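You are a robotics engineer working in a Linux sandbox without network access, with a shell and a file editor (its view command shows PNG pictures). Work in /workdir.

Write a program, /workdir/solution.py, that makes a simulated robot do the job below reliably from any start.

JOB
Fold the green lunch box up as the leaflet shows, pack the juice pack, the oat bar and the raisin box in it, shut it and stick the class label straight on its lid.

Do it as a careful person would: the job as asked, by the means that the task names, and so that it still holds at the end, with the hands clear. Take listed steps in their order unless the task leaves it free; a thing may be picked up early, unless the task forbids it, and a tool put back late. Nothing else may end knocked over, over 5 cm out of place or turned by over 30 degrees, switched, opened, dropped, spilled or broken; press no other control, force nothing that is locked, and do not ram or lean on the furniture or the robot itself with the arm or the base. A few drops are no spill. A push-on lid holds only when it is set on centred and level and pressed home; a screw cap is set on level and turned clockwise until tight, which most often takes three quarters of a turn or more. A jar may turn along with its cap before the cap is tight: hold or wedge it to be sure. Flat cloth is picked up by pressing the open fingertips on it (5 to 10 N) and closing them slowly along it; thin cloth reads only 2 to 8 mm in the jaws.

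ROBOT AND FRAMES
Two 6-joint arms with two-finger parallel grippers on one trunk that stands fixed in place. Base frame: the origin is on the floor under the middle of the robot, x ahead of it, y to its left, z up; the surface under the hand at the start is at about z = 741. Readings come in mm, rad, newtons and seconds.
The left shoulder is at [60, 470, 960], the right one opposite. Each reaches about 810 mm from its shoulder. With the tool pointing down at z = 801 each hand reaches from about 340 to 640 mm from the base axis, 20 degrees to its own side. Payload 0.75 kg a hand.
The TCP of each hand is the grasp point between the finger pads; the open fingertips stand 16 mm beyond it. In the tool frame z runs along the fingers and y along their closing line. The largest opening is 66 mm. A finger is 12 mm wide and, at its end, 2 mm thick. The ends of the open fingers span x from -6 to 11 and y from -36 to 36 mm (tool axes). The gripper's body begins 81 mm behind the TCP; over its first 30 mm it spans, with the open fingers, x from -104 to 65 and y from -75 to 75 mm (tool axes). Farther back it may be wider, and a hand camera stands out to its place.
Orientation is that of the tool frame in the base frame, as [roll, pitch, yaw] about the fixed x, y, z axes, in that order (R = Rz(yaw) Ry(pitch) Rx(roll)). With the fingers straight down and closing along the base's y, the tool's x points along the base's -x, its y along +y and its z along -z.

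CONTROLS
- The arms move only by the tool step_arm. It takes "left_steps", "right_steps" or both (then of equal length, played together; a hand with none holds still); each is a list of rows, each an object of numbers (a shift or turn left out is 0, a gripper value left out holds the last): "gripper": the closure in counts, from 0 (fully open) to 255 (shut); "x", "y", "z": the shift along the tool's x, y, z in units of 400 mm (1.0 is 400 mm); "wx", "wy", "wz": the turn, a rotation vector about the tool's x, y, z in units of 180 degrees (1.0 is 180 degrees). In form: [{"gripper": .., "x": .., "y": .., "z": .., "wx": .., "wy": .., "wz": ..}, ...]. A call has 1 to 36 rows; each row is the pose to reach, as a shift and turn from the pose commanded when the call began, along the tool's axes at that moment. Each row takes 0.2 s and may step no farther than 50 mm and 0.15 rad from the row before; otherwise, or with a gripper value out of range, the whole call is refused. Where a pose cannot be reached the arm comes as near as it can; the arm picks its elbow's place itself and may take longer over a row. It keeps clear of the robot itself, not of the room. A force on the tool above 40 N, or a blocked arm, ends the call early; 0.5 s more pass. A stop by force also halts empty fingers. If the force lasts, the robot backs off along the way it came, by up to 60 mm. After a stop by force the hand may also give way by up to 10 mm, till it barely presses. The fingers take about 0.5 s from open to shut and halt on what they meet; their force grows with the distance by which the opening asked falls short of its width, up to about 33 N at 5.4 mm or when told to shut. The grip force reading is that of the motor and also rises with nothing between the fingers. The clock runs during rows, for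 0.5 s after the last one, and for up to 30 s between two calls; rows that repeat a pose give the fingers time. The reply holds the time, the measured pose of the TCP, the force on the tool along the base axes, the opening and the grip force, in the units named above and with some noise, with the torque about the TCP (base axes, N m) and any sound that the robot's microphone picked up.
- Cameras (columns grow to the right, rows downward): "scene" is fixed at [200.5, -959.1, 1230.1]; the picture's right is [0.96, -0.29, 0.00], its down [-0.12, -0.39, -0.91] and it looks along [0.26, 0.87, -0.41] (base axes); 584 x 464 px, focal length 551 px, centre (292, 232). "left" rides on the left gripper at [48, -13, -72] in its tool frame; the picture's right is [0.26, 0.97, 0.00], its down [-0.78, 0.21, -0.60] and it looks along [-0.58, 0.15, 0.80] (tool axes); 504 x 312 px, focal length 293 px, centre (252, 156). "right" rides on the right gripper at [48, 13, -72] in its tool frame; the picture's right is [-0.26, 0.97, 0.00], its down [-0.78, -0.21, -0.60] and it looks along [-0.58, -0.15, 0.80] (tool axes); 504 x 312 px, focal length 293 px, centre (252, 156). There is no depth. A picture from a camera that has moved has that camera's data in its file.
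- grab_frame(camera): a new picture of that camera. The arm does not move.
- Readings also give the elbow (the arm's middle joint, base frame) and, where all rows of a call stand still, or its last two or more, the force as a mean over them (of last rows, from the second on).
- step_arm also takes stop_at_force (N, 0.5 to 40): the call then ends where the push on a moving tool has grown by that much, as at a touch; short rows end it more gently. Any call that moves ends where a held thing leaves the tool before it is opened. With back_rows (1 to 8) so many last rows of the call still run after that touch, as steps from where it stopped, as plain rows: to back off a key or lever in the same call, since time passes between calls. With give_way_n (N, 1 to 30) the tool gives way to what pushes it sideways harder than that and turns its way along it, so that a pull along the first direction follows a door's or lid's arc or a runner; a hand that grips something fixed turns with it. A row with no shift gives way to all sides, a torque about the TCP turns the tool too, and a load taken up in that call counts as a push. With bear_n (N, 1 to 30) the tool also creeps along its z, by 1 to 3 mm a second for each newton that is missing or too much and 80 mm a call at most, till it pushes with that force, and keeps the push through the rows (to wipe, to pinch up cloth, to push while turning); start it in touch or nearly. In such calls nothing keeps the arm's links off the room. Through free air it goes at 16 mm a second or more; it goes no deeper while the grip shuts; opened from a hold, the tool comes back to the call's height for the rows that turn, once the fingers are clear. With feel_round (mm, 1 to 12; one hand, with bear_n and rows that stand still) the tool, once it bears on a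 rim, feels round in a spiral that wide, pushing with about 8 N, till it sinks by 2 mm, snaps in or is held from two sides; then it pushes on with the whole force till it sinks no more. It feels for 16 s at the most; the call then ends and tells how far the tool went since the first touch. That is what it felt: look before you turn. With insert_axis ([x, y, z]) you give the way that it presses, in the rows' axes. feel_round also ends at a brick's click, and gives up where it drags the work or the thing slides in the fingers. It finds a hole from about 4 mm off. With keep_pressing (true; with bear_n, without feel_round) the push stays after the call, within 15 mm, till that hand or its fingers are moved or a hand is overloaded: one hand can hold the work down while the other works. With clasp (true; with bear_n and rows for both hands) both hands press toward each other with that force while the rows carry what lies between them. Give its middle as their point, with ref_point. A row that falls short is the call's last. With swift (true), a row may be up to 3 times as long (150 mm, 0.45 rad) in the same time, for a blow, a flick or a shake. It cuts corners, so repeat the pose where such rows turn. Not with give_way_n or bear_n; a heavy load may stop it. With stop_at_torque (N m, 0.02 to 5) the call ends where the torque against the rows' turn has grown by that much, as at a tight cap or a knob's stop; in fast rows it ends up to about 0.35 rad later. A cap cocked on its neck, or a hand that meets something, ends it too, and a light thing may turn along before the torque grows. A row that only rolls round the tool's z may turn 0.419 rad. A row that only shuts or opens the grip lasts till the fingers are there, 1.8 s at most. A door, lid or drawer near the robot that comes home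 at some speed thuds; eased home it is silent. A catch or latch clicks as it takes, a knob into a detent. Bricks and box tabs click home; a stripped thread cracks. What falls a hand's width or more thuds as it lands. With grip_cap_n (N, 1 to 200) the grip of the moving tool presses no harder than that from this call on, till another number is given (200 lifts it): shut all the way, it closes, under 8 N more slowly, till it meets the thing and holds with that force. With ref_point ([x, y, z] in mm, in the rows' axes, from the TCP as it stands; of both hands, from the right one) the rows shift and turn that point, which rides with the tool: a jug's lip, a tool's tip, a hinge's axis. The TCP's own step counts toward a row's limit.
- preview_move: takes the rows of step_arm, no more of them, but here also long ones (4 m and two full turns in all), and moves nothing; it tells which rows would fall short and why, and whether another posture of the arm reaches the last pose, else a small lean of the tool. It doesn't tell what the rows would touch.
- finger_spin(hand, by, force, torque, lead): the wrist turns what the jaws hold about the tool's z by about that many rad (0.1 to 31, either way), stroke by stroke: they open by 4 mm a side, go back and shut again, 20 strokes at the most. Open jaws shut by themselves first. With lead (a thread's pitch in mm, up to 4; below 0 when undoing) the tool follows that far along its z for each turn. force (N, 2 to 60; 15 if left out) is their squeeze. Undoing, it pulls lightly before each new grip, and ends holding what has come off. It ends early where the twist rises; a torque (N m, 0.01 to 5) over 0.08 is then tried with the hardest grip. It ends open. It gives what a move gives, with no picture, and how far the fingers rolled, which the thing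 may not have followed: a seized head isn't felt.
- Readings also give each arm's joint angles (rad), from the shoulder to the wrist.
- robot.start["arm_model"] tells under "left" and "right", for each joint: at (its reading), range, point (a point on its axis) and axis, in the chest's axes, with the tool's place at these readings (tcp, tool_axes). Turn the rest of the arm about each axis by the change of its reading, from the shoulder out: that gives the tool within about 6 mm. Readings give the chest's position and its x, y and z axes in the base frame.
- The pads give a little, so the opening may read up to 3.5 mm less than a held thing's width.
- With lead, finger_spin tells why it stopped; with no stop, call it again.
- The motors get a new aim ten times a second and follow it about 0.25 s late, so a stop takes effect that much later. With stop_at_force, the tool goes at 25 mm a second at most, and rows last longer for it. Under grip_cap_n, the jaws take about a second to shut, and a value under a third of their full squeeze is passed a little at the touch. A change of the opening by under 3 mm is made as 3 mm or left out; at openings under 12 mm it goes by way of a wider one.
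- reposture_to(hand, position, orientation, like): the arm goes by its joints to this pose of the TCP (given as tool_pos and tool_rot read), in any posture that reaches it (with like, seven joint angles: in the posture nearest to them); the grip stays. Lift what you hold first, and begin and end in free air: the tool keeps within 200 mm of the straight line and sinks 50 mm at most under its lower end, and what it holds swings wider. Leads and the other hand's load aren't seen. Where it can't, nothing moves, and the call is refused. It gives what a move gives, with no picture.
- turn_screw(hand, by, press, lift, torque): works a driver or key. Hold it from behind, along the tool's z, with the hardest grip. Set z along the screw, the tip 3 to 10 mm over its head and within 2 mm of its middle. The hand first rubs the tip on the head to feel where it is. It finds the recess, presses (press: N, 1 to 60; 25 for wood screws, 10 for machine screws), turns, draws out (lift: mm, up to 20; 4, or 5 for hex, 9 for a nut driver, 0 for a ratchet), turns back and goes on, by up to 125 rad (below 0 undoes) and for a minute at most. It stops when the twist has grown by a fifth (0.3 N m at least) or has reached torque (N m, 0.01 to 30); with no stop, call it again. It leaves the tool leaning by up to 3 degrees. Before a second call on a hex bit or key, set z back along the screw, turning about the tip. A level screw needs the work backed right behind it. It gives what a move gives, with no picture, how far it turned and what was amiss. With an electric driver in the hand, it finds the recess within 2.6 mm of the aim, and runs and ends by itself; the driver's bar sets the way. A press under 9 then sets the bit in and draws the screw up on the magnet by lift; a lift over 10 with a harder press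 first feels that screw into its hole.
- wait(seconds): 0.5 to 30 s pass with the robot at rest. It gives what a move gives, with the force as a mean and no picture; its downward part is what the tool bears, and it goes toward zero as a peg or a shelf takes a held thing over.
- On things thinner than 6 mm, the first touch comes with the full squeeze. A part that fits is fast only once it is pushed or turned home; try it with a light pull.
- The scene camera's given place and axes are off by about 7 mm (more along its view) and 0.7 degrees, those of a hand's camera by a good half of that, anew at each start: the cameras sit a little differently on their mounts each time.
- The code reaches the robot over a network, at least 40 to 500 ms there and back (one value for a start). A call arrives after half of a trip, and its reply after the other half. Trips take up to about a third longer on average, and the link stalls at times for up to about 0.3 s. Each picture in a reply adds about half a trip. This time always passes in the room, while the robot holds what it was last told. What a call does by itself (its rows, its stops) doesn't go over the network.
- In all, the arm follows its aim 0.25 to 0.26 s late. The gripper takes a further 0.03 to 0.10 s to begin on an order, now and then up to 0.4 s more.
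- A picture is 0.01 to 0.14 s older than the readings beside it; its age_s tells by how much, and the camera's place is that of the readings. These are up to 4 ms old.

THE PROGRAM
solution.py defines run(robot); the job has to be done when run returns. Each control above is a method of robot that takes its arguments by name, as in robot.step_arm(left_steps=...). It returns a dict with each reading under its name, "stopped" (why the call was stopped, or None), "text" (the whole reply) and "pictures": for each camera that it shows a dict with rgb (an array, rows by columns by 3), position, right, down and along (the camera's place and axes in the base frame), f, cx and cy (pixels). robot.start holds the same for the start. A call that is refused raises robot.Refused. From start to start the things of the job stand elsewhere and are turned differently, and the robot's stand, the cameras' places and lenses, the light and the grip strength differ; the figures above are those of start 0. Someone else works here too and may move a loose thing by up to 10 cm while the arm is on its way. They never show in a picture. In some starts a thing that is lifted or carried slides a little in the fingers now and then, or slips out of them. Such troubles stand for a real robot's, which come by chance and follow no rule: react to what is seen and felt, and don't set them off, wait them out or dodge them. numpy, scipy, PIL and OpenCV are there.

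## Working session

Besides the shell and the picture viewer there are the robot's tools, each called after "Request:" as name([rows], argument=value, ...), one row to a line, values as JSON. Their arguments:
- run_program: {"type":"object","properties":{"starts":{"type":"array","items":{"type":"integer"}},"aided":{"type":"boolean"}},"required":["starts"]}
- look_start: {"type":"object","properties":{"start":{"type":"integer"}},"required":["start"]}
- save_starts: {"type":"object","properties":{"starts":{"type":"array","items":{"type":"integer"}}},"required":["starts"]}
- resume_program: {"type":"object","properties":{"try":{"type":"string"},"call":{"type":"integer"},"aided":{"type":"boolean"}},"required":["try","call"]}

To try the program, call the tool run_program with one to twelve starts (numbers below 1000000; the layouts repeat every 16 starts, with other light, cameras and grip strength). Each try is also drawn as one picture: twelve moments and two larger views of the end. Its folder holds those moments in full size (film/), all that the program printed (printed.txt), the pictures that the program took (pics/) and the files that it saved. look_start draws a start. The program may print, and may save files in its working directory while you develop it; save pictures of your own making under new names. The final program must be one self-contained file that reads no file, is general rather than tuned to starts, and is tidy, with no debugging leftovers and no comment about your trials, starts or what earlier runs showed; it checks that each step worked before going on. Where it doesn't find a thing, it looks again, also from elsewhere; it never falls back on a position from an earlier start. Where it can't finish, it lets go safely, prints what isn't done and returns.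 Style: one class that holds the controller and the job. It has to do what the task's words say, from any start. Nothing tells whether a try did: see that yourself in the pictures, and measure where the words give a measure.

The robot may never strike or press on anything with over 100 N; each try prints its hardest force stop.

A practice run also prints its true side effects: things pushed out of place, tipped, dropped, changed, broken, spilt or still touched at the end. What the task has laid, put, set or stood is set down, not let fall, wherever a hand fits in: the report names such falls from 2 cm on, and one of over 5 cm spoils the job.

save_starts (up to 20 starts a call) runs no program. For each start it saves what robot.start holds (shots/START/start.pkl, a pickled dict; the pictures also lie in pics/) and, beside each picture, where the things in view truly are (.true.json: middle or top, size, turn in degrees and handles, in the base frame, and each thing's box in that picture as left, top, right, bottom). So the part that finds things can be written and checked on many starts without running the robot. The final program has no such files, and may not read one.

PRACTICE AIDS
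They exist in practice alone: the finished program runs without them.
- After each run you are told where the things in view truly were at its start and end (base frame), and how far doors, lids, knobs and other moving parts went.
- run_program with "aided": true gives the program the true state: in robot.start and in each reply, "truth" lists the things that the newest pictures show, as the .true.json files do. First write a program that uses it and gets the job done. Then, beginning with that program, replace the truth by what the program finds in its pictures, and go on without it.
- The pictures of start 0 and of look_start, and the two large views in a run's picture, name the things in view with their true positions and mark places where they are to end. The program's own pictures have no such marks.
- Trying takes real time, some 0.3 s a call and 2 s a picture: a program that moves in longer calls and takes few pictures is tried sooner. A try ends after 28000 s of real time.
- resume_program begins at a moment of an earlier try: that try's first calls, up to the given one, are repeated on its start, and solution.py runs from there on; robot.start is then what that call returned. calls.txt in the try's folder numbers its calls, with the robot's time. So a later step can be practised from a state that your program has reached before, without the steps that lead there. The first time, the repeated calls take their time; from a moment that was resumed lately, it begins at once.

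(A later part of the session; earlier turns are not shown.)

View /tmp/m.png

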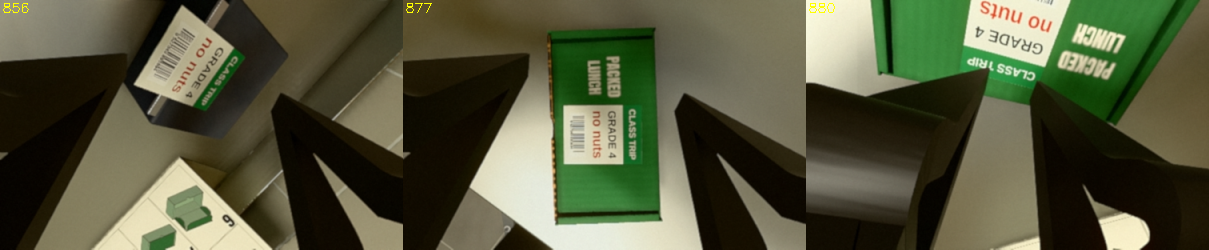

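Request:
run_program(starts=[0,1,2,3,6,7,11,13], aided=true)

```text
start 0: the program ran to its end; ended at 1432 s after 718 calls; force stops 0; side effects: none; picture: runs/113_start0/film.png
truly, at the start (base frame, mm): green lunch box middle [346.0, -134.0, 742.0], turned -60.0 degrees; juice pack middle [426.0, -389.0, 756.0], turned 12.0 degrees; green lunch box inside top [350.0, -132.0, 744.0], turned -60.0 degrees; oat bar middle [534.0, -466.0, 749.0], turned 138.0 degrees; raisin box middle [294.0, -412.0, 750.0], turned 49.0 degrees; class label middle [629.0, 252.0, 816.0], turned -122.0 degrees; green lunch box left outer wall middle [282.0, -24.0, 742.0], turned to -0.0 degrees (shut 90.0, open 0.0); green lunch box left wall top middle [266.0, 4.0, 742.0], turned to 0.0 degrees (shut 90.0, open 0.0); green lunch box left inner wall middle [250.0, 32.0, 742.0], turned to 0.0 degrees (shut 90.0, open 0.0); green lunch box left front ear middle [216.0, -72.0, 742.0], turned to -0.0 degrees (shut 90.0, open 0.0); green lunch box left back ear middle [358.0, 9.0, 742.0], turned to 0.0 degrees (shut 90.0, open 0.0); green lunch box front wall middle [274.0, -176.0, 742.0], turned to 0.0 degrees (shut 90.0, open 0.0); green lunch box back wall middle [418.0, -93.0, 742.0], turned to -0.0 degrees (shut 90.0, open 0.0); green lunch box left lid wing middle [435.0, 42.0, 742.0], turned to 0.0 degrees (shut 90.0, open 0.0); green lunch box right front ear middle [335.0, -278.0, 742.0], turned to -0.0 degrees (shut 90.0, open 0.0); green lunch box lid middle [489.0, -52.0, 742.0], turned to -0.0 degrees (shut 90.0, open 0.0)
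truly, at the end (base frame, mm): class label middle [489.0, 64.0, 800.0], turned -152.0 degrees
truly, parts that move: green lunch box left outer wall turns from 90 (shut) to 0 (open) degrees: -0 at the start, -2 to 91.9 on the way, 89.6 at the end; green lunch box left wall top turns from 90 (shut) to 0 (open) degrees: 0 at the start, 0 to 83.4 on the way, 81.9 at the end; green lunch box left inner wall turns from 90 (shut) to 0 (open) degrees: 0 at the start, -0.1 to 123.6 on the way, 97.4 at the end; green lunch box left front ear turns from 90 (shut) to 0 (open) degrees: -0 at the start, -11.6 to 140 on the way, 89.5 at the end; green lunch box left back ear turns from 90 (shut) to 0 (open) degrees: 0 at the start, -7.7 to 109.4 on the way, 89.5 at the end; green lunch box front wall turns from 90 (shut) to 0 (open) degrees: 0 at the start, 0 to 142 on the way, 89.3 at the end; green lunch box back wall turns from 90 (shut) to 0 (open) degrees: -0 at the start, -0.1 to 140.9 on the way, 91.1 at the end; green lunch box left lid wing turns from 90 (shut) to 0 (open) degrees: 0 at the start, -26.5 to 143.1 on the way, 89 at the end

start 1: the program ran to its end; ended at 1577 s after 830 calls; force stops 0; side effects: none; picture: runs/113_start1/film.png
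truly, at the start (base frame, mm): green lunch box middle [406.0, 114.0, 748.0], turned 100.0 degrees; juice pack middle [401.0, -222.0, 762.0], turned -45.0 degrees; green lunch box inside top [402.0, 113.0, 750.0], turned 100.0 degrees; oat bar middle [571.0, -125.0, 755.0], turned -66.0 degrees; raisin box middle [315.0, -150.0, 756.0], turned -80.0 degrees; class label middle [277.0, 546.0, 822.0], turned -69.0 degrees; green lunch box right outer wall middle [385.0, 240.0, 748.0], turned to -0.0 degrees (shut 90.0, open 0.0); green lunch box right back ear middle [306.0, 217.0, 748.0], turned to 0.0 degrees (shut 90.0, open 0.0); green lunch box right wall top middle [379.0, 271.0, 748.0], turned to 0.0 degrees (shut 90.0, open 0.0); green lunch box right inner wall middle [374.0, 303.0, 748.0], turned to 0.0 degrees (shut 90.0, open 0.0); green lunch box right front ear middle [467.0, 244.0, 748.0], turned to -0.0 degrees (shut 90.0, open 0.0); green lunch box back wall middle [324.0, 100.0, 748.0], turned to -0.0 degrees (shut 90.0, open 0.0); green lunch box front wall middle [488.0, 128.0, 748.0], turned to 0.0 degrees (shut 90.0, open 0.0); green lunch box right lid wing middle [225.0, 193.0, 748.0], turned to 0.0 degrees (shut 90.0, open 0.0); green lunch box left lid wing middle [261.0, -20.0, 748.0], turned to 0.0 degrees (shut 90.0, open 0.0); green lunch box lid middle [244.0, 86.0, 748.0], turned to -0.0 degrees (shut 90.0, open 0.0)
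truly, at the end (base frame, mm): class label middle [457.0, 163.0, 806.0], turned -177.0 degrees; label feeder middle [317.0, 561.0, 784.0], turned -69.0 degrees; green lunch box right wall top middle [344.0, 166.0, 807.0], turned to 81.5 degrees (shut 90.0, open 0.0); green lunch box front wall middle [437.0, 224.0, 777.0], turned to 89.3 degrees (shut 90.0, open 0.0); leaflet middle [609.0, 384.0, 879.0], turned -56.0 degrees; green lunch box right lid wing middle [352.0, 165.0, 783.0], turned to 89.0 degrees (shut 90.0, open 0.0); green lunch box right outer wall middle [341.0, 166.0, 777.0], turned to 89.6 degrees (shut 90.0, open 0.0); green lunch box right inner wall middle [348.0, 166.0, 779.0], turned to 97.7 degrees (shut 90.0, open 0.0); green lunch box lid middle [439.0, 169.0, 804.0], turned to 91.4 degrees (shut 90.0, open 0.0); green lunch box left wall top middle [534.0, 174.0, 807.0], turned to 77.9 degrees (shut 90.0, open 0.0)
truly, parts that move: green lunch box right outer wall turns from 90 (shut) to 0 (open) degrees: -0 at the start, -0 to 91.8 on the way, 89.6 at the end; green lunch box right back ear turns from 90 (shut) to 0 (open) degrees: 0 at the start, -1.3 to 128.3 on the way, 89.5 at the end; green lunch box right wall top turns from 90 (shut) to 0 (open) degrees: 0 at the start, 0 to 98.8 on the way, 81.5 at the end; green lunch box right inner wall turns from 90 (shut) to 0 (open) degrees: 0 at the start, 0 to 104.8 on the way, 97.7 at the end; green lunch box right front ear turns from 90 (shut) to 0 (open) degrees: -0 at the start, -16.9 to 143.6 on the way, 89.5 at the end; green lunch box back wall turns from 90 (shut) to 0 (open) degrees: -0 at the start, -0.1 to 138.1 on the way, 91.1 at the end; green lunch box front wall turns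 from 90 (shut) to 0 (open) degrees: 0 at the start, 0 to 142.9 on the way, 89.3 at the end; green lunch box right lid wing turns from 90 (shut) to 0 (open) degrees: 0 at the start, -0.4 to 141.7 on the way, 89 at the end

start 2: the program ran to its end; ended at 1013 s after 533 calls; force stops 1, the hardest at 40 N; side effects: none; picture: runs/113_start2/film.png
truly, at the start (base frame, mm): green lunch box middle [318.0, 360.0, 744.0], turned -15.0 degrees; juice pack middle [600.0, 136.0, 758.0], turned 6.0 degrees; green lunch box inside top [319.0, 364.0, 746.0], turned -15.0 degrees; oat bar middle [619.0, 456.0, 751.0], turned -6.0 degrees; raisin box middle [730.0, 334.0, 752.0], turned 98.0 degrees; class label middle [176.0, 714.0, 818.0], turned -53.0 degrees; green lunch box back wall middle [340.0, 440.0, 744.0], turned to -0.0 degrees (shut 90.0, open 0.0); green lunch box lid middle [360.0, 519.0, 744.0], turned to -0.0 degrees (shut 90.0, open 0.0); green lunch box left back ear middle [224.0, 469.0, 744.0], turned to 0.0 degrees (shut 90.0, open 0.0); green lunch box left lid wing middle [256.0, 547.0, 744.0], turned to 0.0 degrees (shut 90.0, open 0.0); green lunch box left outer wall middle [195.0, 392.0, 744.0], turned to -0.0 degrees (shut 90.0, open 0.0); green lunch box tuck flap middle [380.0, 594.0, 744.0], turned to -0.0 degrees (shut 90.0, open 0.0); green lunch box right back ear middle [454.0, 409.0, 744.0], turned to 0.0 degrees (shut 90.0, open 0.0); green lunch box right lid wing middle [465.0, 492.0, 744.0], turned to 0.0 degrees (shut 90.0, open 0.0); green lunch box left wall top middle [164.0, 400.0, 744.0], turned to 0.0 degrees (shut 90.0, open 0.0); green lunch box front wall middle [297.0, 280.0, 744.0], turned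 to 0.0 degrees (shut 90.0, open 0.0)
truly, at the end (base frame, mm): green lunch box middle [475.0, 385.0, 744.0], turned 77.0 degrees; juice pack middle [481.0, 436.0, 761.0], turned -114.0 degrees; oat bar middle [619.0, 456.0, 751.0], turned -6.0 degrees; raisin box middle [767.0, 381.0, 752.0], turned 99.0 degrees; green lunch box tuck flap middle [420.0, 397.0, 932.0], turned to 0.3 degrees (shut 90.0, open 0.0); green lunch box lid middle [421.0, 397.0, 855.0], turned to 0.2 degrees (shut 90.0, open 0.0); green lunch box right lid wing middle [443.0, 503.0, 855.0], turned to -3.1 degrees (shut 90.0, open 0.0); green lunch box left lid wing middle [398.0, 291.0, 855.0], turned to 1.1 degrees (shut 90.0, open 0.0); green lunch box back wall middle [422.0, 397.0, 773.0], turned to 89.2 degrees (shut 90.0, open 0.0); green lunch box right wall top middle [495.0, 478.0, 803.0], turned to 82.9 degrees (shut 90.0, open 0.0); green lunch box right inner wall middle [494.0, 474.0, 774.0], turned to 96.3 degrees (shut 90.0, open 0.0); green lunch box right outer wall middle [496.0, 481.0, 773.0], turned to 89.5 degrees (shut 90.0, open 0.0); green lunch box left wall top middle [454.0, 292.0, 803.0], turned to 84.0 degrees (shut 90.0, open 0.0); green lunch box left outer wall middle [453.0, 289.0, 773.0], turned to 89.5 degrees (shut 90.0, open 0.0); green lunch box front wall middle [528.0, 373.0, 773.0], turned to 89.2 degrees (shut 90.0, open 0.0)
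truly, parts that move: green lunch box back wall turns from 90 (shut) to 0 (open) degrees: -0 at the start, -0 to 140.2 on the way, 89.2 at the end; green lunch box lid turns from 90 (shut) to 0 (open) degrees: -0 at the start, -0.6 to 2.4 on the way, 0.2 at the end; green lunch box left back ear turns from 90 (shut) to 0 (open) degrees: 0 at the start, -1.2 to 129.9 on the way, 89.4 at the end; green lunch box left lid wing turns from 90 (shut) to 0 (open) degrees: 0 at the start, 0 to 1.2 on the way, 1.1 at the end; green lunch box left outer wall turns from 90 (shut) to 0 (open) degrees: -0 at the start, -0 to 91.9 on the way, 89.5 at the end; green lunch box tuck flap turns from 90 (shut) to 0 (open) degrees: -0 at the start, -0 to 0.3 on the way, 0.3 at the end; green lunch box right back ear turns from 90 (shut) to 0 (open) degrees: 0 at the start, -5.8 to 128.9 on the way, 89.5 at the end; green lunch box right lid wing turns from 90 (shut) to 0 (open) degrees: 0 at the start, -15.7 to 1.2 on the way, -3.1 at the end

start 3: the program ran to its end; ended at 1959 s after 815 calls; force stops 0; side effects: none; picture: runs/113_start3/film.png
truly, at the start (base frame, mm): green lunch box middle [354.0, -8.0, 742.0], turned -39.0 degrees; juice pack middle [376.0, -325.0, 755.0], turned 147.0 degrees; green lunch box inside top [357.0, -5.0, 743.0], turned -39.0 degrees; oat bar middle [660.0, -250.0, 749.0], turned 114.0 degrees; raisin box middle [551.0, -313.0, 749.0], turned 36.0 degrees; class label middle [263.0, 395.0, 816.0], turned -63.0 degrees; green lunch box left back ear middle [313.0, 130.0, 742.0], turned to 0.0 degrees (shut 90.0, open 0.0); green lunch box back wall middle [406.0, 57.0, 742.0], turned to -0.0 degrees (shut 90.0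, open 0.0); green lunch box left outer wall middle [255.0, 72.0, 742.0], turned to -0.0 degrees (shut 90.0, open 0.0); green lunch box left lid wing middle [373.0, 188.0, 742.0], turned to 0.0 degrees (shut 90.0, open 0.0); green lunch box left wall top middle [230.0, 92.0, 742.0], turned to 0.0 degrees (shut 90.0, open 0.0); green lunch box lid middle [457.0, 120.0, 742.0], turned to -0.0 degrees (shut 90.0, open 0.0); green lunch box left inner wall middle [205.0, 112.0, 742.0], turned to 0.0 degrees (shut 90.0, open 0.0); green lunch box left front ear middle [211.0, 3.0, 742.0], turned to -0.0 degrees (shut 90.0, open 0.0); green lunch box front wall middle [303.0, -73.0, 742.0], turned to 0.0 degrees (shut 90.0, open 0.0); green lunch box tuck flap middle [506.0, 181.0, 742.0], turned to -0.0 degrees (shut 90.0, open 0.0)
truly, at the end (base frame, mm): class label middle [263.0, 395.0, 816.0], turned -63.0 degrees; green lunch box right wall top middle [350.0, -384.0, 800.0], turned to 84.6 degrees (shut 90.0, open 0.0); label feeder middle [301.0, 414.0, 778.0], turned -63.0 degrees; green lunch box right lid wing middle [358.0, -381.0, 779.0], turned to 88.9 degrees (shut 90.0, open 0.0); green lunch box right outer wall middle [347.0, -385.0, 771.0], turned to 89.5 degrees (shut 90.0, open 0.0); green lunch box lid middle [442.0, -357.0, 800.0], turned to 88.6 degrees (shut 90.0, open 0.0); green lunch box back wall middle [457.0, -408.0, 771.0], turned to 91.2 degrees (shut 90.0, open 0.0); green lunch box front wall middle [426.0, -305.0, 771.0], turned to 89.2 degrees (shut 90.0, open 0.0); green lunch box left wall top middle [533.0, -330.0, 801.0], turned to 78.9 degrees (shut 90.0, open 0.0); green lunch box left inner wall middle [529.0, -331.0, 773.0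], turned to 100.3 degrees (shut 90.0, open 0.0); green lunch box left outer wall middle [536.0, -329.0, 771.0], turned to 89.6 degrees (shut 90.0, open 0.0)
truly, parts that move: green lunch box left back ear turns from 90 (shut) to 0 (open) degrees: 0 at the start, -6 to 108.9 on the way, 89.5 at the end; green lunch box back wall turns from 90 (shut) to 0 (open) degrees: -0 at the start, -0.2 to 140.4 on the way, 91.2 at the end; green lunch box left outer wall turns from 90 (shut) to 0 (open) degrees: -0 at the start, -6.3 to 91.5 on the way, 89.6 at the end; green lunch box left lid wing turns from 90 (shut) to 0 (open) degrees: 0 at the start, -25.4 to 140.7 on the way, 88.9 at the end; green lunch box left wall top turns from 90 (shut) to 0 (open) degrees: 0 at the start, 0 to 80.4 on the way, 78.9 at the end; green lunch box lid turns from 90 (shut) to 0 (open) degrees: -0 at the start, -1.7 to 88.6 on the way, 88.6 at the end; green lunch box left inner wall turns from 90 (shut) to 0 (open) degrees: 0 at the start, -0.1 to 122.1 on the way, 100.3 at the end; green lunch box left front ear turns from 90 (shut) to 0 (open) degrees: -0 at the start, -1.1 to 139.6 on the way, 89.5 at the end

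start 6: the program ran to its end; ended at 1787 s after 882 calls; force stops 3, the hardest at 45 N; side effects: none; picture: runs/113_start6/film.png
truly, at the start (base frame, mm): green lunch box middle [297.0, 25.0, 740.0], turned -102.0 degrees; juice pack middle [361.0, -265.0, 754.0], turned -130.0 degrees; green lunch box inside top [301.0, 24.0, 742.0], turned -102.0 degrees; oat bar middle [516.0, -274.0, 747.0], turned -173.0 degrees; raisin box middle [562.0, -159.0, 748.0], turned -17.0 degrees; class label middle [399.0, 368.0, 814.0], turned -76.0 degrees; green lunch box left outer wall middle [323.0, 149.0, 740.0], turned to -0.0 degrees (shut 90.0, open 0.0); green lunch box left back ear middle [401.0, 124.0, 740.0], turned to 0.0 degrees (shut 90.0, open 0.0); green lunch box left wall top middle [330.0, 181.0, 740.0], turned to 0.0 degrees (shut 90.0, open 0.0); green lunch box left inner wall middle [337.0, 212.0, 740.0], turned to 0.0 degrees (shut 90.0, open 0.0); green lunch box back wall middle [378.0, 7.0, 740.0], turned to -0.0 degrees (shut 90.0, open 0.0); green lunch box left front ear middle [242.0, 158.0, 740.0], turned to -0.0 degrees (shut 90.0, open 0.0); green lunch box left lid wing middle [481.0, 96.0, 740.0], turned to 0.0 degrees (shut 90.0, open 0.0); green lunch box front wall middle [216.0, 42.0, 740.0], turned to 0.0 degrees (shut 90.0, open 0.0); green lunch box lid middle [458.0, -10.0, 740.0], turned to -0.0 degrees (shut 90.0, open 0.0); green lunch box right back ear middle [352.0, -108.0, 740.0], turned to 0.0 degrees (shut 90.0, open 0.0)
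truly, at the end (base frame, mm): class label middle [445.0, 208.0, 798.0], turned 24.0 degrees; label feeder middle [440.0, 378.0, 776.0], turned -76.0 degrees; green lunch box lid middle [431.0, 206.0, 796.0], turned to 91.2 degrees (shut 90.0, open 0.0); green lunch box left wall top middle [344.0, 168.0, 799.0], turned to 82.6 degrees (shut 90.0, open 0.0); green lunch box left lid wing middle [351.0, 171.0, 775.0], turned to 89.0 degrees (shut 90.0, open 0.0); green lunch box right wall top middle [519.0, 244.0, 799.0], turned to 86.5 degrees (shut 90.0, open 0.0); green lunch box left inner wall middle [348.0, 169.0, 771.0], turned to 96.6 degrees (shut 90.0, open 0.0); green lunch box left outer wall middle [341.0, 166.0, 770.0], turned to 89.6 degrees (shut 90.0, open 0.0); green lunch box right lid wing middle [511.0, 241.0, 775.0], turned to 88.9 degrees (shut 90.0, open 0.0); green lunch box right inner wall middle [515.0, 242.0, 770.0], turned to 92.8 degrees (shut 90.0, open 0.0); green lunch box right outer wall middle [522.0, 245.0, 770.0], turned to 89.5 degrees (shut 90.0, open 0.0); green lunch box tuck flap middle [452.0, 159.0, 768.0], turned to 88.3 degrees (shut 90.0, open 0.0); green lunch box front wall middle [453.0, 156.0, 769.0], turned to 89.1 degrees (shut 90.0, open 0.0)
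truly, parts that move: green lunch box left outer wall turns from 90 (shut) to 0 (open) degrees: -0 at the start, -10.3 to 92.2 on the way, 89.6 at the end; green lunch box left back ear turns from 90 (shut) to 0 (open) degrees: 0 at the start, -3.8 to 109.9 on the way, 89.5 at the end; green lunch box left wall top turns from 90 (shut) to 0 (open) degrees: 0 at the start, 0 to 97.2 on the way, 82.6 at the end; green lunch box left inner wall turns from 90 (shut) to 0 (open) degrees: 0 at the start, 0 to 110.9 on the way, 96.6 at the end; green lunch box back wall turns from 90 (shut) to 0 (open) degrees: -0 at the start, -0.9 to 139 on the way, 91.3 at the end; green lunch box left front ear turns from 90 (shut) to 0 (open) degrees: -0 at the start, -16.4 to 143.2 on the way, 89.5 at the end; green lunch box left lid wing turns from 90 (shut) to 0 (open) degrees: 0 at the start, -21.4 to 144.1 on the way, 89 at the end; green lunch box front wall turns from 90 (shut) to 0 (open) degrees: 0 at the start, -2.3 to 142.7 on the way, 89.1 at the end

start 7: the program ran to its end; ended at 1560 s after 868 calls; force stops 0; side effects: none; picture: runs/113_start7/film.png
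truly, at the start (base frame, mm): green lunch box middle [347.0, 133.0, 740.0], turned 156.0 degrees; juice pack middle [551.0, -362.0, 753.0], turned -81.0 degrees; green lunch box inside top [345.0, 129.0, 741.0], turned 156.0 degrees; oat bar middle [403.0, -161.0, 747.0], turned -156.0 degrees; raisin box middle [657.0, -235.0, 747.0], turned -66.0 degrees; class label middle [281.0, 350.0, 814.0], turned -56.0 degrees; green lunch box front wall middle [380.0, 209.0, 740.0], turned to 0.0 degrees (shut 90.0, open 0.0); green lunch box left front ear middle [488.0, 160.0, 740.0], turned to -0.0 degrees (shut 90.0, open 0.0); green lunch box right front ear middle [271.0, 255.0, 740.0], turned to -0.0 degrees (shut 90.0, open 0.0); green lunch box left outer wall middle [463.0, 82.0, 740.0], turned to -0.0 degrees (shut 90.0, open 0.0); green lunch box back wall middle [313.0, 57.0, 740.0], turned to -0.0 degrees (shut 90.0, open 0.0); green lunch box right outer wall middle [230.0, 184.0, 740.0], turned to -0.0 degrees (shut 90.0, open 0.0); label feeder middle [316.0, 374.0, 776.0], turned -56.0 degrees; green lunch box left wall top middle [493.0, 69.0, 740.0], turned to 0.0 degrees (shut 90.0, open 0.0); green lunch box right wall top middle [200.0, 197.0, 740.0], turned to 0.0 degrees (shut 90.0, open 0.0); green lunch box left back ear middle [423.0, 11.0, 740.0], turned to 0.0 degrees (shut 90.0, open 0.0)
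truly, at the end (base frame, mm): green lunch box middle [405.0, -220.0, 740.0], turned 127.0 degrees; juice pack middle [453.0, -455.0, 753.0], turned -42.0 degrees; oat bar middle [634.0, 342.0, 747.0], turned -58.0 degrees; raisin box middle [566.0, -399.0, 747.0], turned -36.0 degrees; class label middle [281.0, 350.0, 814.0], turned -56.0 degrees; green lunch box tuck flap middle [359.0, -254.0, 928.0], turned to 0.1 degrees (shut 90.0, open 0.0); green lunch box left lid wing middle [423.0, -341.0, 851.0], turned to -6.5 degrees (shut 90.0, open 0.0); label feeder middle [316.0, 374.0, 776.0], turned -56.0 degrees; green lunch box lid middle [360.0, -253.0, 850.0], turned to -0.2 degrees (shut 90.0, open 0.0); green lunch box left wall top middle [462.0, -296.0, 798.0], turned to 83.6 degrees (shut 90.0, open 0.0); green lunch box left back ear middle [437.0, -314.0, 768.0], turned to 89.5 degrees (shut 90.0, open 0.0); green lunch box back wall middle [361.0, -252.0, 769.0], turned to 89.2 degrees (shut 90.0, open 0.0); green lunch box right lid wing middle [295.0, -166.0, 851.0], turned to 0.2 degrees (shut 90.0, open 0.0); green lunch box left inner wall middle [459.0, -293.0, 770.0], turned to 95.7 degrees (shut 90.0, open 0.0); green lunch box left outer wall middle [464.0, -299.0, 769.0], turned to 89.5 degrees (shut 90.0, open 0.0); green lunch box left front ear middle [486.0, -278.0, 768.0], turned to 89.5 degrees (shut 90.0, open 0.0)
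truly, parts that move: green lunch box front wall turns from 90 (shut) to 0 (open) degrees: 0 at the start, 0 to 142.7 on the way, 89.4 at the end; green lunch box left front ear turns from 90 (shut) to 0 (open) degrees: -0 at the start, -16.3 to 140.4 on the way, 89.5 at the end; green lunch box right front ear turns from 90 (shut) to 0 (open) degrees: -0 at the start, -16 to 142.8 on the way, 89.5 at the end; green lunch box left outer wall turns from 90 (shut) to 0 (open) degrees: -0 at the start, -9.7 to 92.1 on the way, 89.5 at the end; green lunch box back wall turns from 90 (shut) to 0 (open) degrees: -0 at the start, -0.1 to 139.9 on the way, 89.2 at the end; green lunch box right outer wall turns from 90 (shut) to 0 (open) degrees: -0 at the start, -8.5 to 90.8 on the way, 89.6 at the end; green lunch box left wall top turns from 90 (shut) to 0 (open) degrees: 0 at the start, 0 to 98.2 on the way, 83.6 at the end; green lunch box right wall top turns from 90 (shut) to 0 (open) degrees: 0 at the start, -0.1 to 82.3 on the way, 79.7 at the end

start 11: the program ran to its end; ended at 372 s after 170 calls; force stops 0; side effects: none; picture: runs/113_start11/film.png
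truly, at the start (base frame, mm): green lunch box middle [377.0, -28.0, 735.0], turned -81.0 degrees; juice pack middle [428.0, -304.0, 749.0], turned -70.0 degrees; green lunch box inside top [381.0, -27.0, 737.0], turned -81.0 degrees; oat bar middle [562.0, -238.0, 742.0], turned -161.0 degrees; raisin box middle [548.0, -399.0, 743.0], turned 58.0 degrees; class label middle [521.0, 297.0, 809.0], turned -50.0 degrees; green lunch box left outer wall middle [357.0, 98.0, 735.0], turned to -0.0 degrees (shut 90.0, open 0.0); green lunch box left wall top middle [352.0, 130.0, 735.0], turned to 0.0 degrees (shut 90.0, open 0.0); green lunch box left inner wall middle [347.0, 161.0, 735.0], turned to 0.0 degrees (shut 90.0, open 0.0); green lunch box left front ear middle [278.0, 77.0, 735.0], turned to -0.0 degrees (shut 90.0, open 0.0); green lunch box right inner wall middle [406.0, -217.0, 735.0], turned to 0.0 degrees (shut 90.0, open 0.0); green lunch box left back ear middle [439.0, 102.0, 735.0], turned to 0.0 degrees (shut 90.0, open 0.0); green lunch box right wall top middle [401.0, -186.0, 735.0], turned to 0.0 degrees (shut 90.0, open 0.0); green lunch box front wall middle [295.0, -41.0, 735.0], turned to 0.0 degrees (shut 90.0, open 0.0); green lunch box right outer wall middle [396.0, -154.0, 735.0], turned to -0.0 degrees (shut 90.0, open 0.0); green lunch box right front ear middle [314.0, -158.0, 735.0], turned to -0.0 degrees (shut 90.0, open 0.0)
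truly, at the end (base frame, mm): green lunch box middle [377.0, -28.0, 735.0], turned -81.0 degrees; juice pack middle [425.0, -305.0, 749.0], turned -56.0 degrees; green lunch box inside top [381.0, -27.0, 737.0], turned -81.0 degrees; oat bar middle [589.0, -585.0, 742.0], turned 123.0 degrees; raisin box middle [450.0, -621.0, 743.0], turned 113.0 degrees; class label middle [521.0, 297.0, 809.0], turned -50.0 degrees; label feeder middle [554.0, 324.0, 771.0], turned -50.0 degrees; green lunch box right inner wall middle [406.0, -217.0, 735.0], turned to 0.0 degrees (shut 90.0, open 0.0); green lunch box right wall top middle [401.0, -186.0, 735.0], turned to 0.0 degrees (shut 90.0, open 0.0); green lunch box right front ear middle [314.0, -158.0, 735.0], turned to -0.0 degrees (shut 90.0, open 0.0); green lunch box left inner wall middle [347.0, 161.0, 735.0], turned to 0.0 degrees (shut 90.0, open 0.0); green lunch box right outer wall middle [396.0, -154.0, 735.0], turned to -0.0 degrees (shut 90.0, open 0.0)
truly, parts that move: green lunch box left outer wall turns from 90 (shut) to 0 (open) degrees: -0 at the start, -0 to -0 on the way, -0 at the end; green lunch box left wall top turns from 90 (shut) to 0 (open) degrees: 0 at the start, 0 to 0 on the way, 0 at the end; green lunch box left inner wall turns from 90 (shut) to 0 (open) degrees: 0 at the start, 0 to 0 on the way, 0 at the end; green lunch box left front ear turns from 90 (shut) to 0 (open) degrees: -0 at the start, -0 to -0 on the way, -0 at the end; green lunch box right inner wall turns from 90 (shut) to 0 (open) degrees: 0 at the start, 0 to 0 on the way, 0 at the end; green lunch box left back ear turns from 90 (shut) to 0 (open) degrees: 0 at the start, 0 to 0 on the way, 0 at the end;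 green lunch box right wall top turns from 90 (shut) to 0 (open) degrees: 0 at the start, 0 to 0 on the way, 0 at the end; green lunch box front wall turns from 90 (shut) to 0 (open) degrees: 0 at the start, 0 to 0 on the way, 0 at the end

start 13: the program ran to its end; ended at 343 s after 141 calls; force stops 0; side effects: oat bar was let fall 3 cm into its place; picture: runs/113_start13/film.png
truly, at the start (base frame, mm): green lunch box middle [417.0, -10.0, 735.0], turned 72.0 degrees; juice pack middle [352.0, -359.0, 749.0], turned -95.0 degrees; green lunch box inside top [413.0, -9.0, 737.0], turned 72.0 degrees; oat bar middle [495.0, -327.0, 742.0], turned 31.0 degrees; raisin box middle [261.0, -193.0, 743.0], turned 53.0 degrees; class label middle [493.0, 400.0, 809.0], turned -64.0 degrees; green lunch box back wall middle [337.0, 15.0, 735.0], turned to -0.0 degrees (shut 90.0, open 0.0); green lunch box right back ear middle [375.0, 127.0, 735.0], turned to 0.0 degrees (shut 90.0, open 0.0); green lunch box right lid wing middle [292.0, 143.0, 735.0], turned to 0.0 degrees (shut 90.0, open 0.0); green lunch box lid middle [260.0, 40.0, 735.0], turned to -0.0 degrees (shut 90.0, open 0.0); green lunch box right outer wall middle [455.0, 111.0, 735.0], turned to -0.0 degrees (shut 90.0, open 0.0); green lunch box right wall top middle [465.0, 142.0, 735.0], turned to 0.0 degrees (shut 90.0, open 0.0); green lunch box tuck flap middle [186.0, 63.0, 735.0], turned to -0.0 degrees (shut 90.0, open 0.0); green lunch box right inner wall middle [475.0, 172.0, 735.0], turned to 0.0 degrees (shut 90.0, open 0.0); green lunch box left back ear middle [303.0, -99.0, 735.0], turned to 0.0 degrees (shut 90.0, open 0.0); green lunch box left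 lid wing middle [227.0, -63.0, 735.0], turned to 0.0 degrees (shut 90.0, open 0.0)
truly, at the end (base frame, mm): green lunch box middle [417.0, -10.0, 735.0], turned 72.0 degrees; juice pack middle [414.0, -607.0, 749.0], turned -66.0 degrees; green lunch box inside top [413.0, -9.0, 737.0], turned 72.0 degrees; oat bar middle [493.0, -327.0, 742.0], turned 30.0 degrees; raisin box middle [261.0, -193.0, 743.0], turned 53.0 degrees; class label middle [493.0, 400.0, 809.0], turned -64.0 degrees; label feeder middle [532.0, 419.0, 771.0], turned -64.0 degrees; green lunch box left inner wall middle [359.0, -193.0, 735.0], turned to 0.0 degrees (shut 90.0, open 0.0); green lunch box left wall top middle [368.0, -163.0, 735.0], turned to 0.0 degrees (shut 90.0, open 0.0); green lunch box right lid wing middle [292.0, 143.0, 735.0], turned to 0.0 degrees (shut 90.0, open 0.0)
truly, parts that move: green lunch box back wall turns from 90 (shut) to 0 (open) degrees: -0 at the start, -0 to -0 on the way, -0 at the end; green lunch box right back ear turns from 90 (shut) to 0 (open) degrees: 0 at the start, 0 to 0 on the way, 0 at the end; green lunch box right lid wing turns from 90 (shut) to 0 (open) degrees: 0 at the start, 0 to 0 on the way, 0 at the end; green lunch box lid turns from 90 (shut) to 0 (open) degrees: -0 at the start, -0 to -0 on the way, -0 at the end; green lunch box right outer wall turns from 90 (shut) to 0 (open) degrees: -0 at the start, -0 to -0 on the way, -0 at the end; green lunch box right wall top turns from 90 (shut) to 0 (open) degrees: 0 at the start, 0 to 0 on the way, 0 at the end; green lunch box tuck flap turns from 90 (shut) to 0 (open) degrees: -0 at the start, -0 to -0 on the way, -0 at the end; green lunch box right inner wall turns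 from 90 (shut) to 0 (open) degrees: 0 at the start, 0 to 0 on the way, 0 at the end
```

```bash
cd /workdir; cat /tmp/mall.txt; cat > dev/sum.sh <<'E'
#!/bin/bash
# one-paragraph digest of each run of the latest (or given) batch
n=${1:-$(ls /workdir/runs | sort | tail -1 | cut -d_ -f1)}
for d in /workdir/runs/${n}_*; do echo "# $(basename $d): $(grep ^DO $d/out.txt | sed -E 's/^DO [0-9]+ t[0-9]+ //; s/ [lr] .*//; s/feel table/f/; s/(fold|lift|lock|pack|take|set) ([a-z])[a-z]* ?([a-z])?[a-z]* ?([a-z])?[a-z]*/\1-\2\3\4/; s/fold-//; s/ .*//' | tr '\n' ' ')"; grep -E "Setback|Error|FAIL|force on the tool|thud|The label|^find" $d/out.txt | cut -c1-${W:-110} | head -${N:-8}; grep "Not done" $d/out.txt | head -1; done
E
chmod +x dev/sum.sh; dev/sum.sh
```

```text
7:48/9/3KeyError('label') 23:38/9/0KeyError('label') 26:13/1/3 
# 113_start0: lift-rfe drag f slide f lift-lbe lift-lbe slide b lfe lbe lo rfe slide lo slide rbe ro ro slide right lock-lw lock-rw take-jp pack-jp take-rb pack-rb take-ob pack-ob lw rw slide lw rw f shut drag take-l stick press 
find9 484 juice pack 50 0.71 [ 3.7 -1.  -0.5] 0
obs72 567 sr FAIL 94/174 mv 0 0  | d[ 5.2 -2.2  0. ] 0.4 t0 
The label lies on the lid, 1 degrees from straight.
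# 113_start1: lift-rfe lift-rfe drag f f drag f lift-lbe slide lift-lbe slide b lfe slide rfe rbe ro slide ro slide lbe lo slide lo right lock-lw slide lock-rw slide take-jp pack-jp take-rb pack-rb take-ob pack-ob lw lw slide rw f shut drag take-l stick press 
find0 9 feeder 70 0.84 [18.6 14.6 -9.9] 1
find9 579 juice pack 50 0.67 [ 0.2  3.  -3.7] 0
find10 590 juice pack 50 0.74 [ 1.3 -0.2 -6.7] 1
find12 600 raisin box 50 0.64 [-1.8  2.  -3.8] 1
obs95 782 sl FAIL 23/46 mv 0 0  | d[1.1 3.4 3. ] -0.2 t0 lt=78 li=101 lw=89
obs96 789 sll FAIL 21/47 mv 0 0  | d[1.1 3.4 3. ] -0.2 t0 lt=78 li=101 lw=89
The label lies on the lid, 1 degrees from straight.
# 113_start11: f f f f take-rb set-rba take-jp take-ob set-oba take-jp take-jp take-jp 
find11 96 juice pack 50 0.56 [-0.2  3.6 -4.3] 0
Setback in folding the box: stopped in row 4 (right hand): the held thing left the tool; the commanded pose is
find15 125 juice pack 50 0.58 [-1.   2.7 -3.9] 0
Setback in folding the box: stopped in row 4 (right hand): the held thing left the tool; the commanded pose is
Setback in folding the box: stopped in row 4 (right hand): the held thing left the tool; the commanded pose is
Setback in folding the box: stopped in row 4 (right hand): the held thing left the tool; the commanded pose is
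Not done: folding the box
# 113_start13: f f f take-jp take-jp take-jp take-jp set-jpa take-ob 
find9 78 juice pack 50 0.62 [ 1.6  0.4 -3.2] 0
Setback in folding the box: the fingers missed the juice pack
find11 91 juice pack 50 0.65 [ 1.9 -0.2 -3.2] 0
Setback in folding the box: stopped in row 4 (right hand): the held thing left the tool; the commanded pose is
find13 105 juice pack 50 0.61 [ 1.4 -0.6 -3.2] 0
Setback in folding the box: stopped in row 4 (right hand): the held thing left the tool; the commanded pose is
find15 119 juice pack 50 0.63 [ 1.5  0.6 -3.3] 0
Setback in folding the box: stopped in row 4 (right hand): the held thing left the tool; the commanded pose is
Not done: folding the box
# 113_start2: lift-rfe lift-rfe f f f f lift-rbe lift-rbe slide b lfe rfe rbe ro ro drag lbe lo lo right lock-lw lock-rw take-jp pack-jp take-rb 
  ! 99 stopped in row 18 (left hand): the force on the tool passed its limit at 40 N (the readings are from af
Setback in packing the raisin box: the fingers missed the raisin box
Setback in packing the raisin box: the hand cannot get there to set the raisin box aside
Setback in packing the raisin box: the hand cannot get there to set the raisin box aside
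Setback in packing the raisin box: the hand cannot get there to set the raisin box aside
Not done: packing the raisin box
# 113_start3: f f f take-ob take-ob set-oba take-rb set-rba take-jp set-jpa lift-rfe f f slide lift-lbe slide b lfe lbe lo rfe slide lo rbe ro slide ro right lock-lw lock-rw take-jp pack-jp take-rb pack-rb take-ob take-ob pack-ob lw rw slide lw rw f shut 
find0 9 feeder 70 0.90 [ 2.7  4.1 -0.1] 5
Setback in folding the box: the fingers missed the oat bar
find15 118 juice pack 50 0.71 [-3.3 -4.8 -0.4] 0
Setback in packing the oat bar: stopped in row 4 (right hand): the held thing left the tool; the commanded pos
obs79 702 sr FAIL 78/137 mv 0 0  | d[ 4.1 -4.9  2.4] -0.9 t0 ba=91 lt=79 li=100 lw=89 ro=90 rt=85 ri=95 rw=89
obs81 716 sr FAIL 42/91 mv 0 0  | d[5.3 1.9 2.5] -0.9 t0 ba=91 lt=79 li=100 ro=90 rt=85 ri=95 rw=89
obs83 724 sr FAIL 41/92 mv 0 0  | d[5.3 0.4 2.5] -0.7 t0 ba=91 lt=79 li=100 ro=90 rt=85 ri=95 rw=89
obs85 732 sr FAIL 41/92 mv 0 0  | d[5.3 0.3 2.6] -0.7 t0 ba=91 lt=79 li=100 ro=90 rt=85 ri=95 rw=89
Not done: sticking the label on
# 113_start6: f f f take-ob set-oba take-rb set-rba take-jp set-jpa drag lift-rfe lift-lfe lift-lfe drag f slide f slide f f lift-lbe lift-lbe slide b lfe lbe lo rfe slide lo slide rbe ro ro slide ro right lock-rw slide lock-lw take-jp pack-jp take-rb pack-rb take-ob pack-ob lw rw slide lw rw f shut drag take-l stick press 
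find9 79 oat bar 50 0.72 [-1.3 -4.8 -2.2] 0
  ! 210 stopped in row 2 (right hand): the force on the tool passed its limit at 41 N (the readings are from a
  ! 239 stopped in row 2 (right hand): the force on the tool passed its limit at 45 N (the readings are from a
  ! 427 stopped in row 9 (right hand): the force on the tool passed its limit at 40 N (the readings are from a
The label lies on the lid, 1 degrees from straight.
# 113_start7: lift-lfe f f f take-jp set-jpa take-rb set-rba take-ob set-oba drag lift-rfe lift-lfe drag f f f lift-lbe slide b lfe rfe drag rfe slide lbe lo slide lo rbe ro slide ro right lock-rw slide lock-lw take-jp set-jpa take-jp set-jpa take-jp set-jpa 
obs6 19 l FAIL 14/15 mv 0 0  | d[-4.1 -4.6  0.7] -0.4 t0 
obs8 23 l FAIL 7/8 mv 0 0  | d[-3.4 -4.4  1.1] -0.3 t0 
obs13 34 r FAIL 12/17 mv 0 0  | d[0.6 5.6 2.7] -0.7 t0 
find9 91 juice pack 50 0.73 [-2.8  8.2 -1.5] -1
find13 116 oat bar 50 0.70 [-8.6 -2.9 -2. ] 2
obs74 651 sr FAIL 0/0 mv 0 0  | d[-0.3  6.4  1.3] -0.1 t0 lt=84 li=96
obs76 662 sr FAIL 0/0 mv 0 0  | d[-0.9  6.7  1.4] -0.2 t0 lid=-0 lt=84 li=96
obs78 673 sr FAIL 0/3 mv 0 0  | d[-1.   6.9  1.4] -0.4 t0 lid=-0 lt=84 li=96 rw=0
Not done: packing the juice pack
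```

```bash
cd /workdir; grep -v "^obs.* ok" runs/113_start13/out.txt | cut -c1-130 | sed -n 4,30p;  grep -v "^obs.* ok" runs/101_start13/out.txt | cut -c1-130 | sed -n 4,18p; sed -n 77,100p runs/113_start13/calls.txt | tr '\n' ';'; python3 dev/pv.py 113_start13 3 0.8 78 91 105 119 132 137
```

```text
find9 78 juice pack 50 0.62 [ 1.6  0.4 -3.2] 0
DO 76 t188 take juice pack r 14 0 180 @416 -12 72 r580/20
Setback in folding the box: the fingers missed the juice pack
find11 91 juice pack 50 0.65 [ 1.9 -0.2 -3.2] 0
DO 89 t219 take juice pack r 14 0 180 @416 -11 72 r580/20
  ! 94 stopped in row 4 (right hand): the held thing left the tool
Setback in folding the box: stopped in row 4 (right hand): the held thing left the tool; the commanded pose is now the measured on
find13 105 juice pack 50 0.61 [ 1.4 -0.6 -3.2] 0
DO 103 t252 take juice pack r 14 0 180 @416 -11 72 r580/20
  ! 108 stopped in row 4 (right hand): the held thing left the tool
Setback in folding the box: stopped in row 4 (right hand): the held thing left the tool; the commanded pose is now the measured on
find15 119 juice pack 50 0.63 [ 1.5  0.6 -3.3] 0
DO 117 t285 take juice pack r 14 0 180 @416 -12 72 r580/20
DO 122 t299 set juice pack aside r [ 414 -606] @416 -12 72 r580/20
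DO 129 t320 take oat bar r 0 0 0 @416 -12 72 r580/20
  ! 134 stopped in row 4 (right hand): the held thing left the tool
Setback in folding the box: stopped in row 4 (right hand): the held thing left the tool; the commanded pose is now the measured on
Not done: folding the box
Not done: packing the juice pack
Not done: packing the raisin box
Not done: packing the oat bar
Not done: shutting the lid
Not done: sticking the label on
Not done: pressing the label down
== MARK end 141 t 342.7 cpu 42
find9 75 juice pack 50 0.39 FAIL
find11 80 juice pack 50 0.43 [ 1.5  0.3 -2.7] -2
DO 78 t196 take juice pack r 14 0 180 @417 -11 72 r581/20
  ! 83 stopped in row 4 (right hand): the held thing left the tool
Setback in folding the box: stopped in row 4 (right hand): the held thing left the tool; the commanded pose is now the measured on
DO 88 t225 drag box l 28 180 @416 -11 72 r599/126
DO 99 t242 lift left front ear l 52 12 1 @389 113 77 r485/124
  = 117 t262 w65.4 p0 box 0 0 0 0 lfe=8
DO 117 t266 lift left front ear l 52 12 1 @388 117 77 r481/124
  = 136 t290 w66.0 p0 box -0 -1 0 0 lfe=34
DO 136 t302 fold front r 65 60 1 @391 123 76 r679/15
  = 150 t327 w65.7 p0 box 1 0 0 0 fr=30
DO 150 t351 slide box l [62 90] 28 25 1 @366 118 86 r467/135
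DO 163 t385 fold front l 147 38 35 0 -1 @427 121 136 r506/180
  = 176 t412 w66.0 p0 box 2 -3 0 0 fr=89 lfe=-5 rfe=-15
77 188.2 s step_arm;78 188.5 s grab_frame;79 191.3 s step_arm;80 198.7 s step_arm;81 200.5 s step_arm;82 202.1 s step_arm;83 203.9 s step_arm;84 205.9 s step_arm;85 206.2 s grab_frame;86 206.7 s grab_frame;87 207.4 s grab_frame;88 213.4 s step_arm;89 213.7 s grab_frame;90 219.2 s step_arm;91 219.5 s grab_frame;92 222.3 s step_arm;93 227.3 s step_arm;94 230.0 s step_arm;95 232.0 s step_arm;96 233.8 s step_arm;97 235.8 s step_arm;98 236.1 s grab_frame;99 236.6 s grab_frame;100 237.3 s grab_frame;
```

View /tmp/m.png

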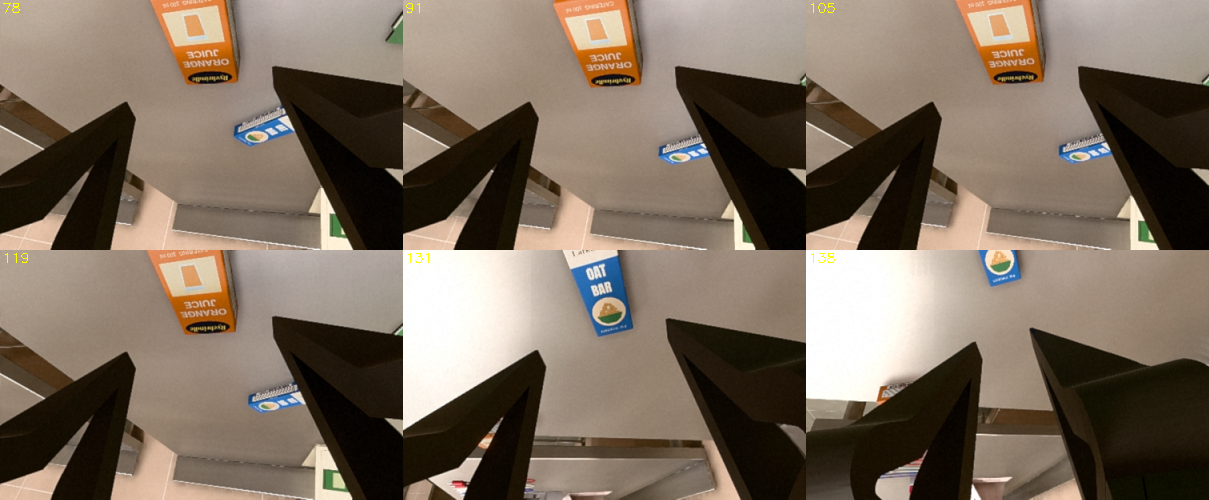

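```bash
cd /workdir; python3 dev/build.py 113_start13 s76 <<'E'
def test(j):
    name='juice pack'
    def show(tag):
        j.robot.grab_frame(camera='right'); t=j.robot.truth[name]
        print(tag,'w%.1f f%.1f'%(j.width(),j.reply['right_gripper_force']),'tip',apply(j.tool(),TIP),t['centre'],t['tilt'])
    for cap,roll in ((5.5,14),(5.5,14),(5.5,14),(9,14),(9,14),(9,14),(14,14),(14,14)):
        st=next(s for s in (j.taking(name,'right',p,(roll,)) for p in (-19,-5,19,-32,-45)) if j.choose(s))
        def act(legs,**v):
            j.move(legs['enter'],stride=15)
            j.move(legs['grip'],stride=OPEN,dwell=12,grip_cap_n=cap); show('grip %s'%cap)
            try:
                j.move(legs['leave'],stride=12); show('  up')
                j.move(legs['grip'],stride=12)
            except Setback: show('  slip')
            j.move([(j.tool(),OPEN)],grip_cap_n=200,dwell=2); j.move(legs['enter'][:1])
        j.perform(st._replace(act=act))
E
```

```text
resume 113_start13 76
```

Request:
resume_program(try="113_start13", call=76, aided=true)

```text
start 13: the program ran to its end; ended at 336 s after 84 calls; force stops 0; side effects: none; picture: runs/114_start13/film.png
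truly, at the start (base frame, mm): green lunch box middle [417.0, -10.0, 735.0], turned 72.0 degrees; juice pack middle [352.0, -359.0, 749.0], turned -95.0 degrees; green lunch box inside top [413.0, -9.0, 737.0], turned 72.0 degrees; oat bar middle [495.0, -327.0, 742.0], turned 31.0 degrees; raisin box middle [261.0, -193.0, 743.0], turned 53.0 degrees; class label middle [493.0, 400.0, 809.0], turned -64.0 degrees; green lunch box back wall middle [337.0, 15.0, 735.0], turned to -0.0 degrees (shut 90.0, open 0.0); green lunch box right back ear middle [375.0, 127.0, 735.0], turned to 0.0 degrees (shut 90.0, open 0.0); green lunch box right lid wing middle [292.0, 143.0, 735.0], turned to 0.0 degrees (shut 90.0, open 0.0); green lunch box lid middle [260.0, 40.0, 735.0], turned to -0.0 degrees (shut 90.0, open 0.0); green lunch box right outer wall middle [455.0, 111.0, 735.0], turned to -0.0 degrees (shut 90.0, open 0.0); green lunch box right wall top middle [465.0, 142.0, 735.0], turned to 0.0 degrees (shut 90.0, open 0.0); green lunch box tuck flap middle [186.0, 63.0, 735.0], turned to -0.0 degrees (shut 90.0, open 0.0); green lunch box right inner wall middle [475.0, 172.0, 735.0], turned to 0.0 degrees (shut 90.0, open 0.0); green lunch box left back ear middle [303.0, -99.0, 735.0], turned to 0.0 degrees (shut 90.0, open 0.0); green lunch box left lid wing middle [227.0, -63.0, 735.0], turned to 0.0 degrees (shut 90.0, open 0.0)
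truly, at the end (base frame, mm): green lunch box middle [417.0, -10.0, 735.0], turned 72.0 degrees; juice pack middle [295.0, -406.0, 749.0], turned -91.0 degrees; green lunch box inside top [413.0, -9.0, 737.0], turned 72.0 degrees; oat bar middle [495.0, -327.0, 742.0], turned 31.0 degrees; raisin box middle [261.0, -193.0, 743.0], turned 53.0 degrees; class label middle [493.0, 400.0, 809.0], turned -64.0 degrees; green lunch box left inner wall middle [359.0, -193.0, 735.0], turned to 0.0 degrees (shut 90.0, open 0.0); green lunch box left wall top middle [368.0, -163.0, 735.0], turned to 0.0 degrees (shut 90.0, open 0.0); green lunch box left outer wall middle [378.0, -132.0, 735.0], turned to -0.0 degrees (shut 90.0, open 0.0); green lunch box left back ear middle [303.0, -99.0, 735.0], turned to 0.0 degrees (shut 90.0, open 0.0); green lunch box left front ear middle [459.0, -148.0, 735.0], turned to -0.0 degrees (shut 90.0, open 0.0); green lunch box left lid wing middle [227.0, -63.0, 735.0], turned to 0.0 degrees (shut 90.0, open 0.0); label feeder middle [532.0, 419.0, 771.0], turned -64.0 degrees; green lunch box back wall middle [337.0, 15.0, 735.0], turned to -0.0 degrees (shut 90.0, open 0.0); green lunch box front wall middle [496.0, -35.0, 735.0], turned to 0.0 degrees (shut 90.0, open 0.0); green lunch box lid middle [260.0, 40.0, 735.0], turned to -0.0 degrees (shut 90.0, open 0.0)
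truly, parts that move: green lunch box back wall turns from 90 (shut) to 0 (open) degrees: -0 at the start, -0 to -0 on the way, -0 at the end; green lunch box right back ear turns from 90 (shut) to 0 (open) degrees: 0 at the start, 0 to 0 on the way, 0 at the end; green lunch box right lid wing turns from 90 (shut) to 0 (open) degrees: 0 at the start, 0 to 0 on the way, 0 at the end; green lunch box lid turns from 90 (shut) to 0 (open) degrees: -0 at the start, -0 to -0 on the way, -0 at the end; green lunch box right outer wall turns from 90 (shut) to 0 (open) degrees: -0 at the start, -0 to -0 on the way, -0 at the end; green lunch box right wall top turns from 90 (shut) to 0 (open) degrees: 0 at the start, 0 to 0 on the way, 0 at the end; green lunch box tuck flap turns from 90 (shut) to 0 (open) degrees: -0 at the start, -0 to -0 on the way, -0 at the end; green lunch box right inner wall turns from 90 (shut) to 0 (open) degrees: 0 at the start, 0 to 0 on the way, 0 at the end
```

```bash
cd /workdir; N=90 dev/o.sh '^obs|^find|^DO'
```

```text
# 114_start13
grip 5.5 w0.0 f0.1 tip [ 354.5 -359.7  747.3] [296.0, -376.0, 749.0] 0
  up w0.0 f0.0 tip [ 352.9 -362.7  792.1] [296.0, -376.0, 749.0] 0
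grip 5.5 w48.3 f5.8 tip [ 298.3 -377.1  745.1] [296.0, -375.0, 749.0] 0
  ! 97 stopped in row 4 (right hand): the held thing left the tool
  slip w28.8 f0.0 tip [ 298.6 -379.5  783.9] [295.0, -379.0, 749.0] 0
grip 5.5 w48.0 f5.9 tip [ 297.4 -382.7  746.7] [296.0, -381.0, 749.0] 1
  ! 107 stopped in row 4 (right hand): the held thing left the tool
  slip w29.1 f0.1 tip [ 296.6 -381.8  781.4] [295.0, -384.0, 749.0] 0
grip 9 w48.0 f6.6 tip [ 296.5 -385.4  747.7] [295.0, -384.0, 749.0] 0
  up w45.0 f7.3 tip [ 295.4 -387.6  791. ] [293.0, -387.0, 785.0] 6
grip 9 w47.1 f5.9 tip [ 297.  -388.6  746.6] [295.0, -387.0, 749.0] 0
  ! 127 stopped in row 4 (right hand): the held thing left the tool
  slip w21.9 f0.0 tip [ 295.3 -390.9  789. ] [293.0, -390.0, 749.0] 0
grip 9 w47.1 f6.1 tip [ 294.1 -391.9  747.7] [293.0, -390.0, 749.0] 0
  ! 137 stopped in row 4 (right hand): the held thing left the tool
  slip w16.2 f0.1 tip [ 294.1 -394.2  784.8] [292.0, -393.0, 749.0] 0
grip 14 w45.9 f11.9 tip [ 294.5 -394.8  746.1] [292.0, -393.0, 749.0] 1
  ! 147 stopped in row 4 (right hand): the held thing left the tool
  slip w20.7 f0.1 tip [ 294.7 -397.1  792.8] [294.0, -403.0, 749.0] 0
grip 14 w45.0 f12.5 tip [ 297.7 -403.8  747.5] [296.0, -402.0, 750.0] 3
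  ! 157 stopped in row 4 (right hand): the held thing left the tool
  slip w2.7 f0.0 tip [ 294.9 -405.5  790.2] [295.0, -406.0, 749.0] 0
== MARK end 160 t 335.5 cpu 6
```

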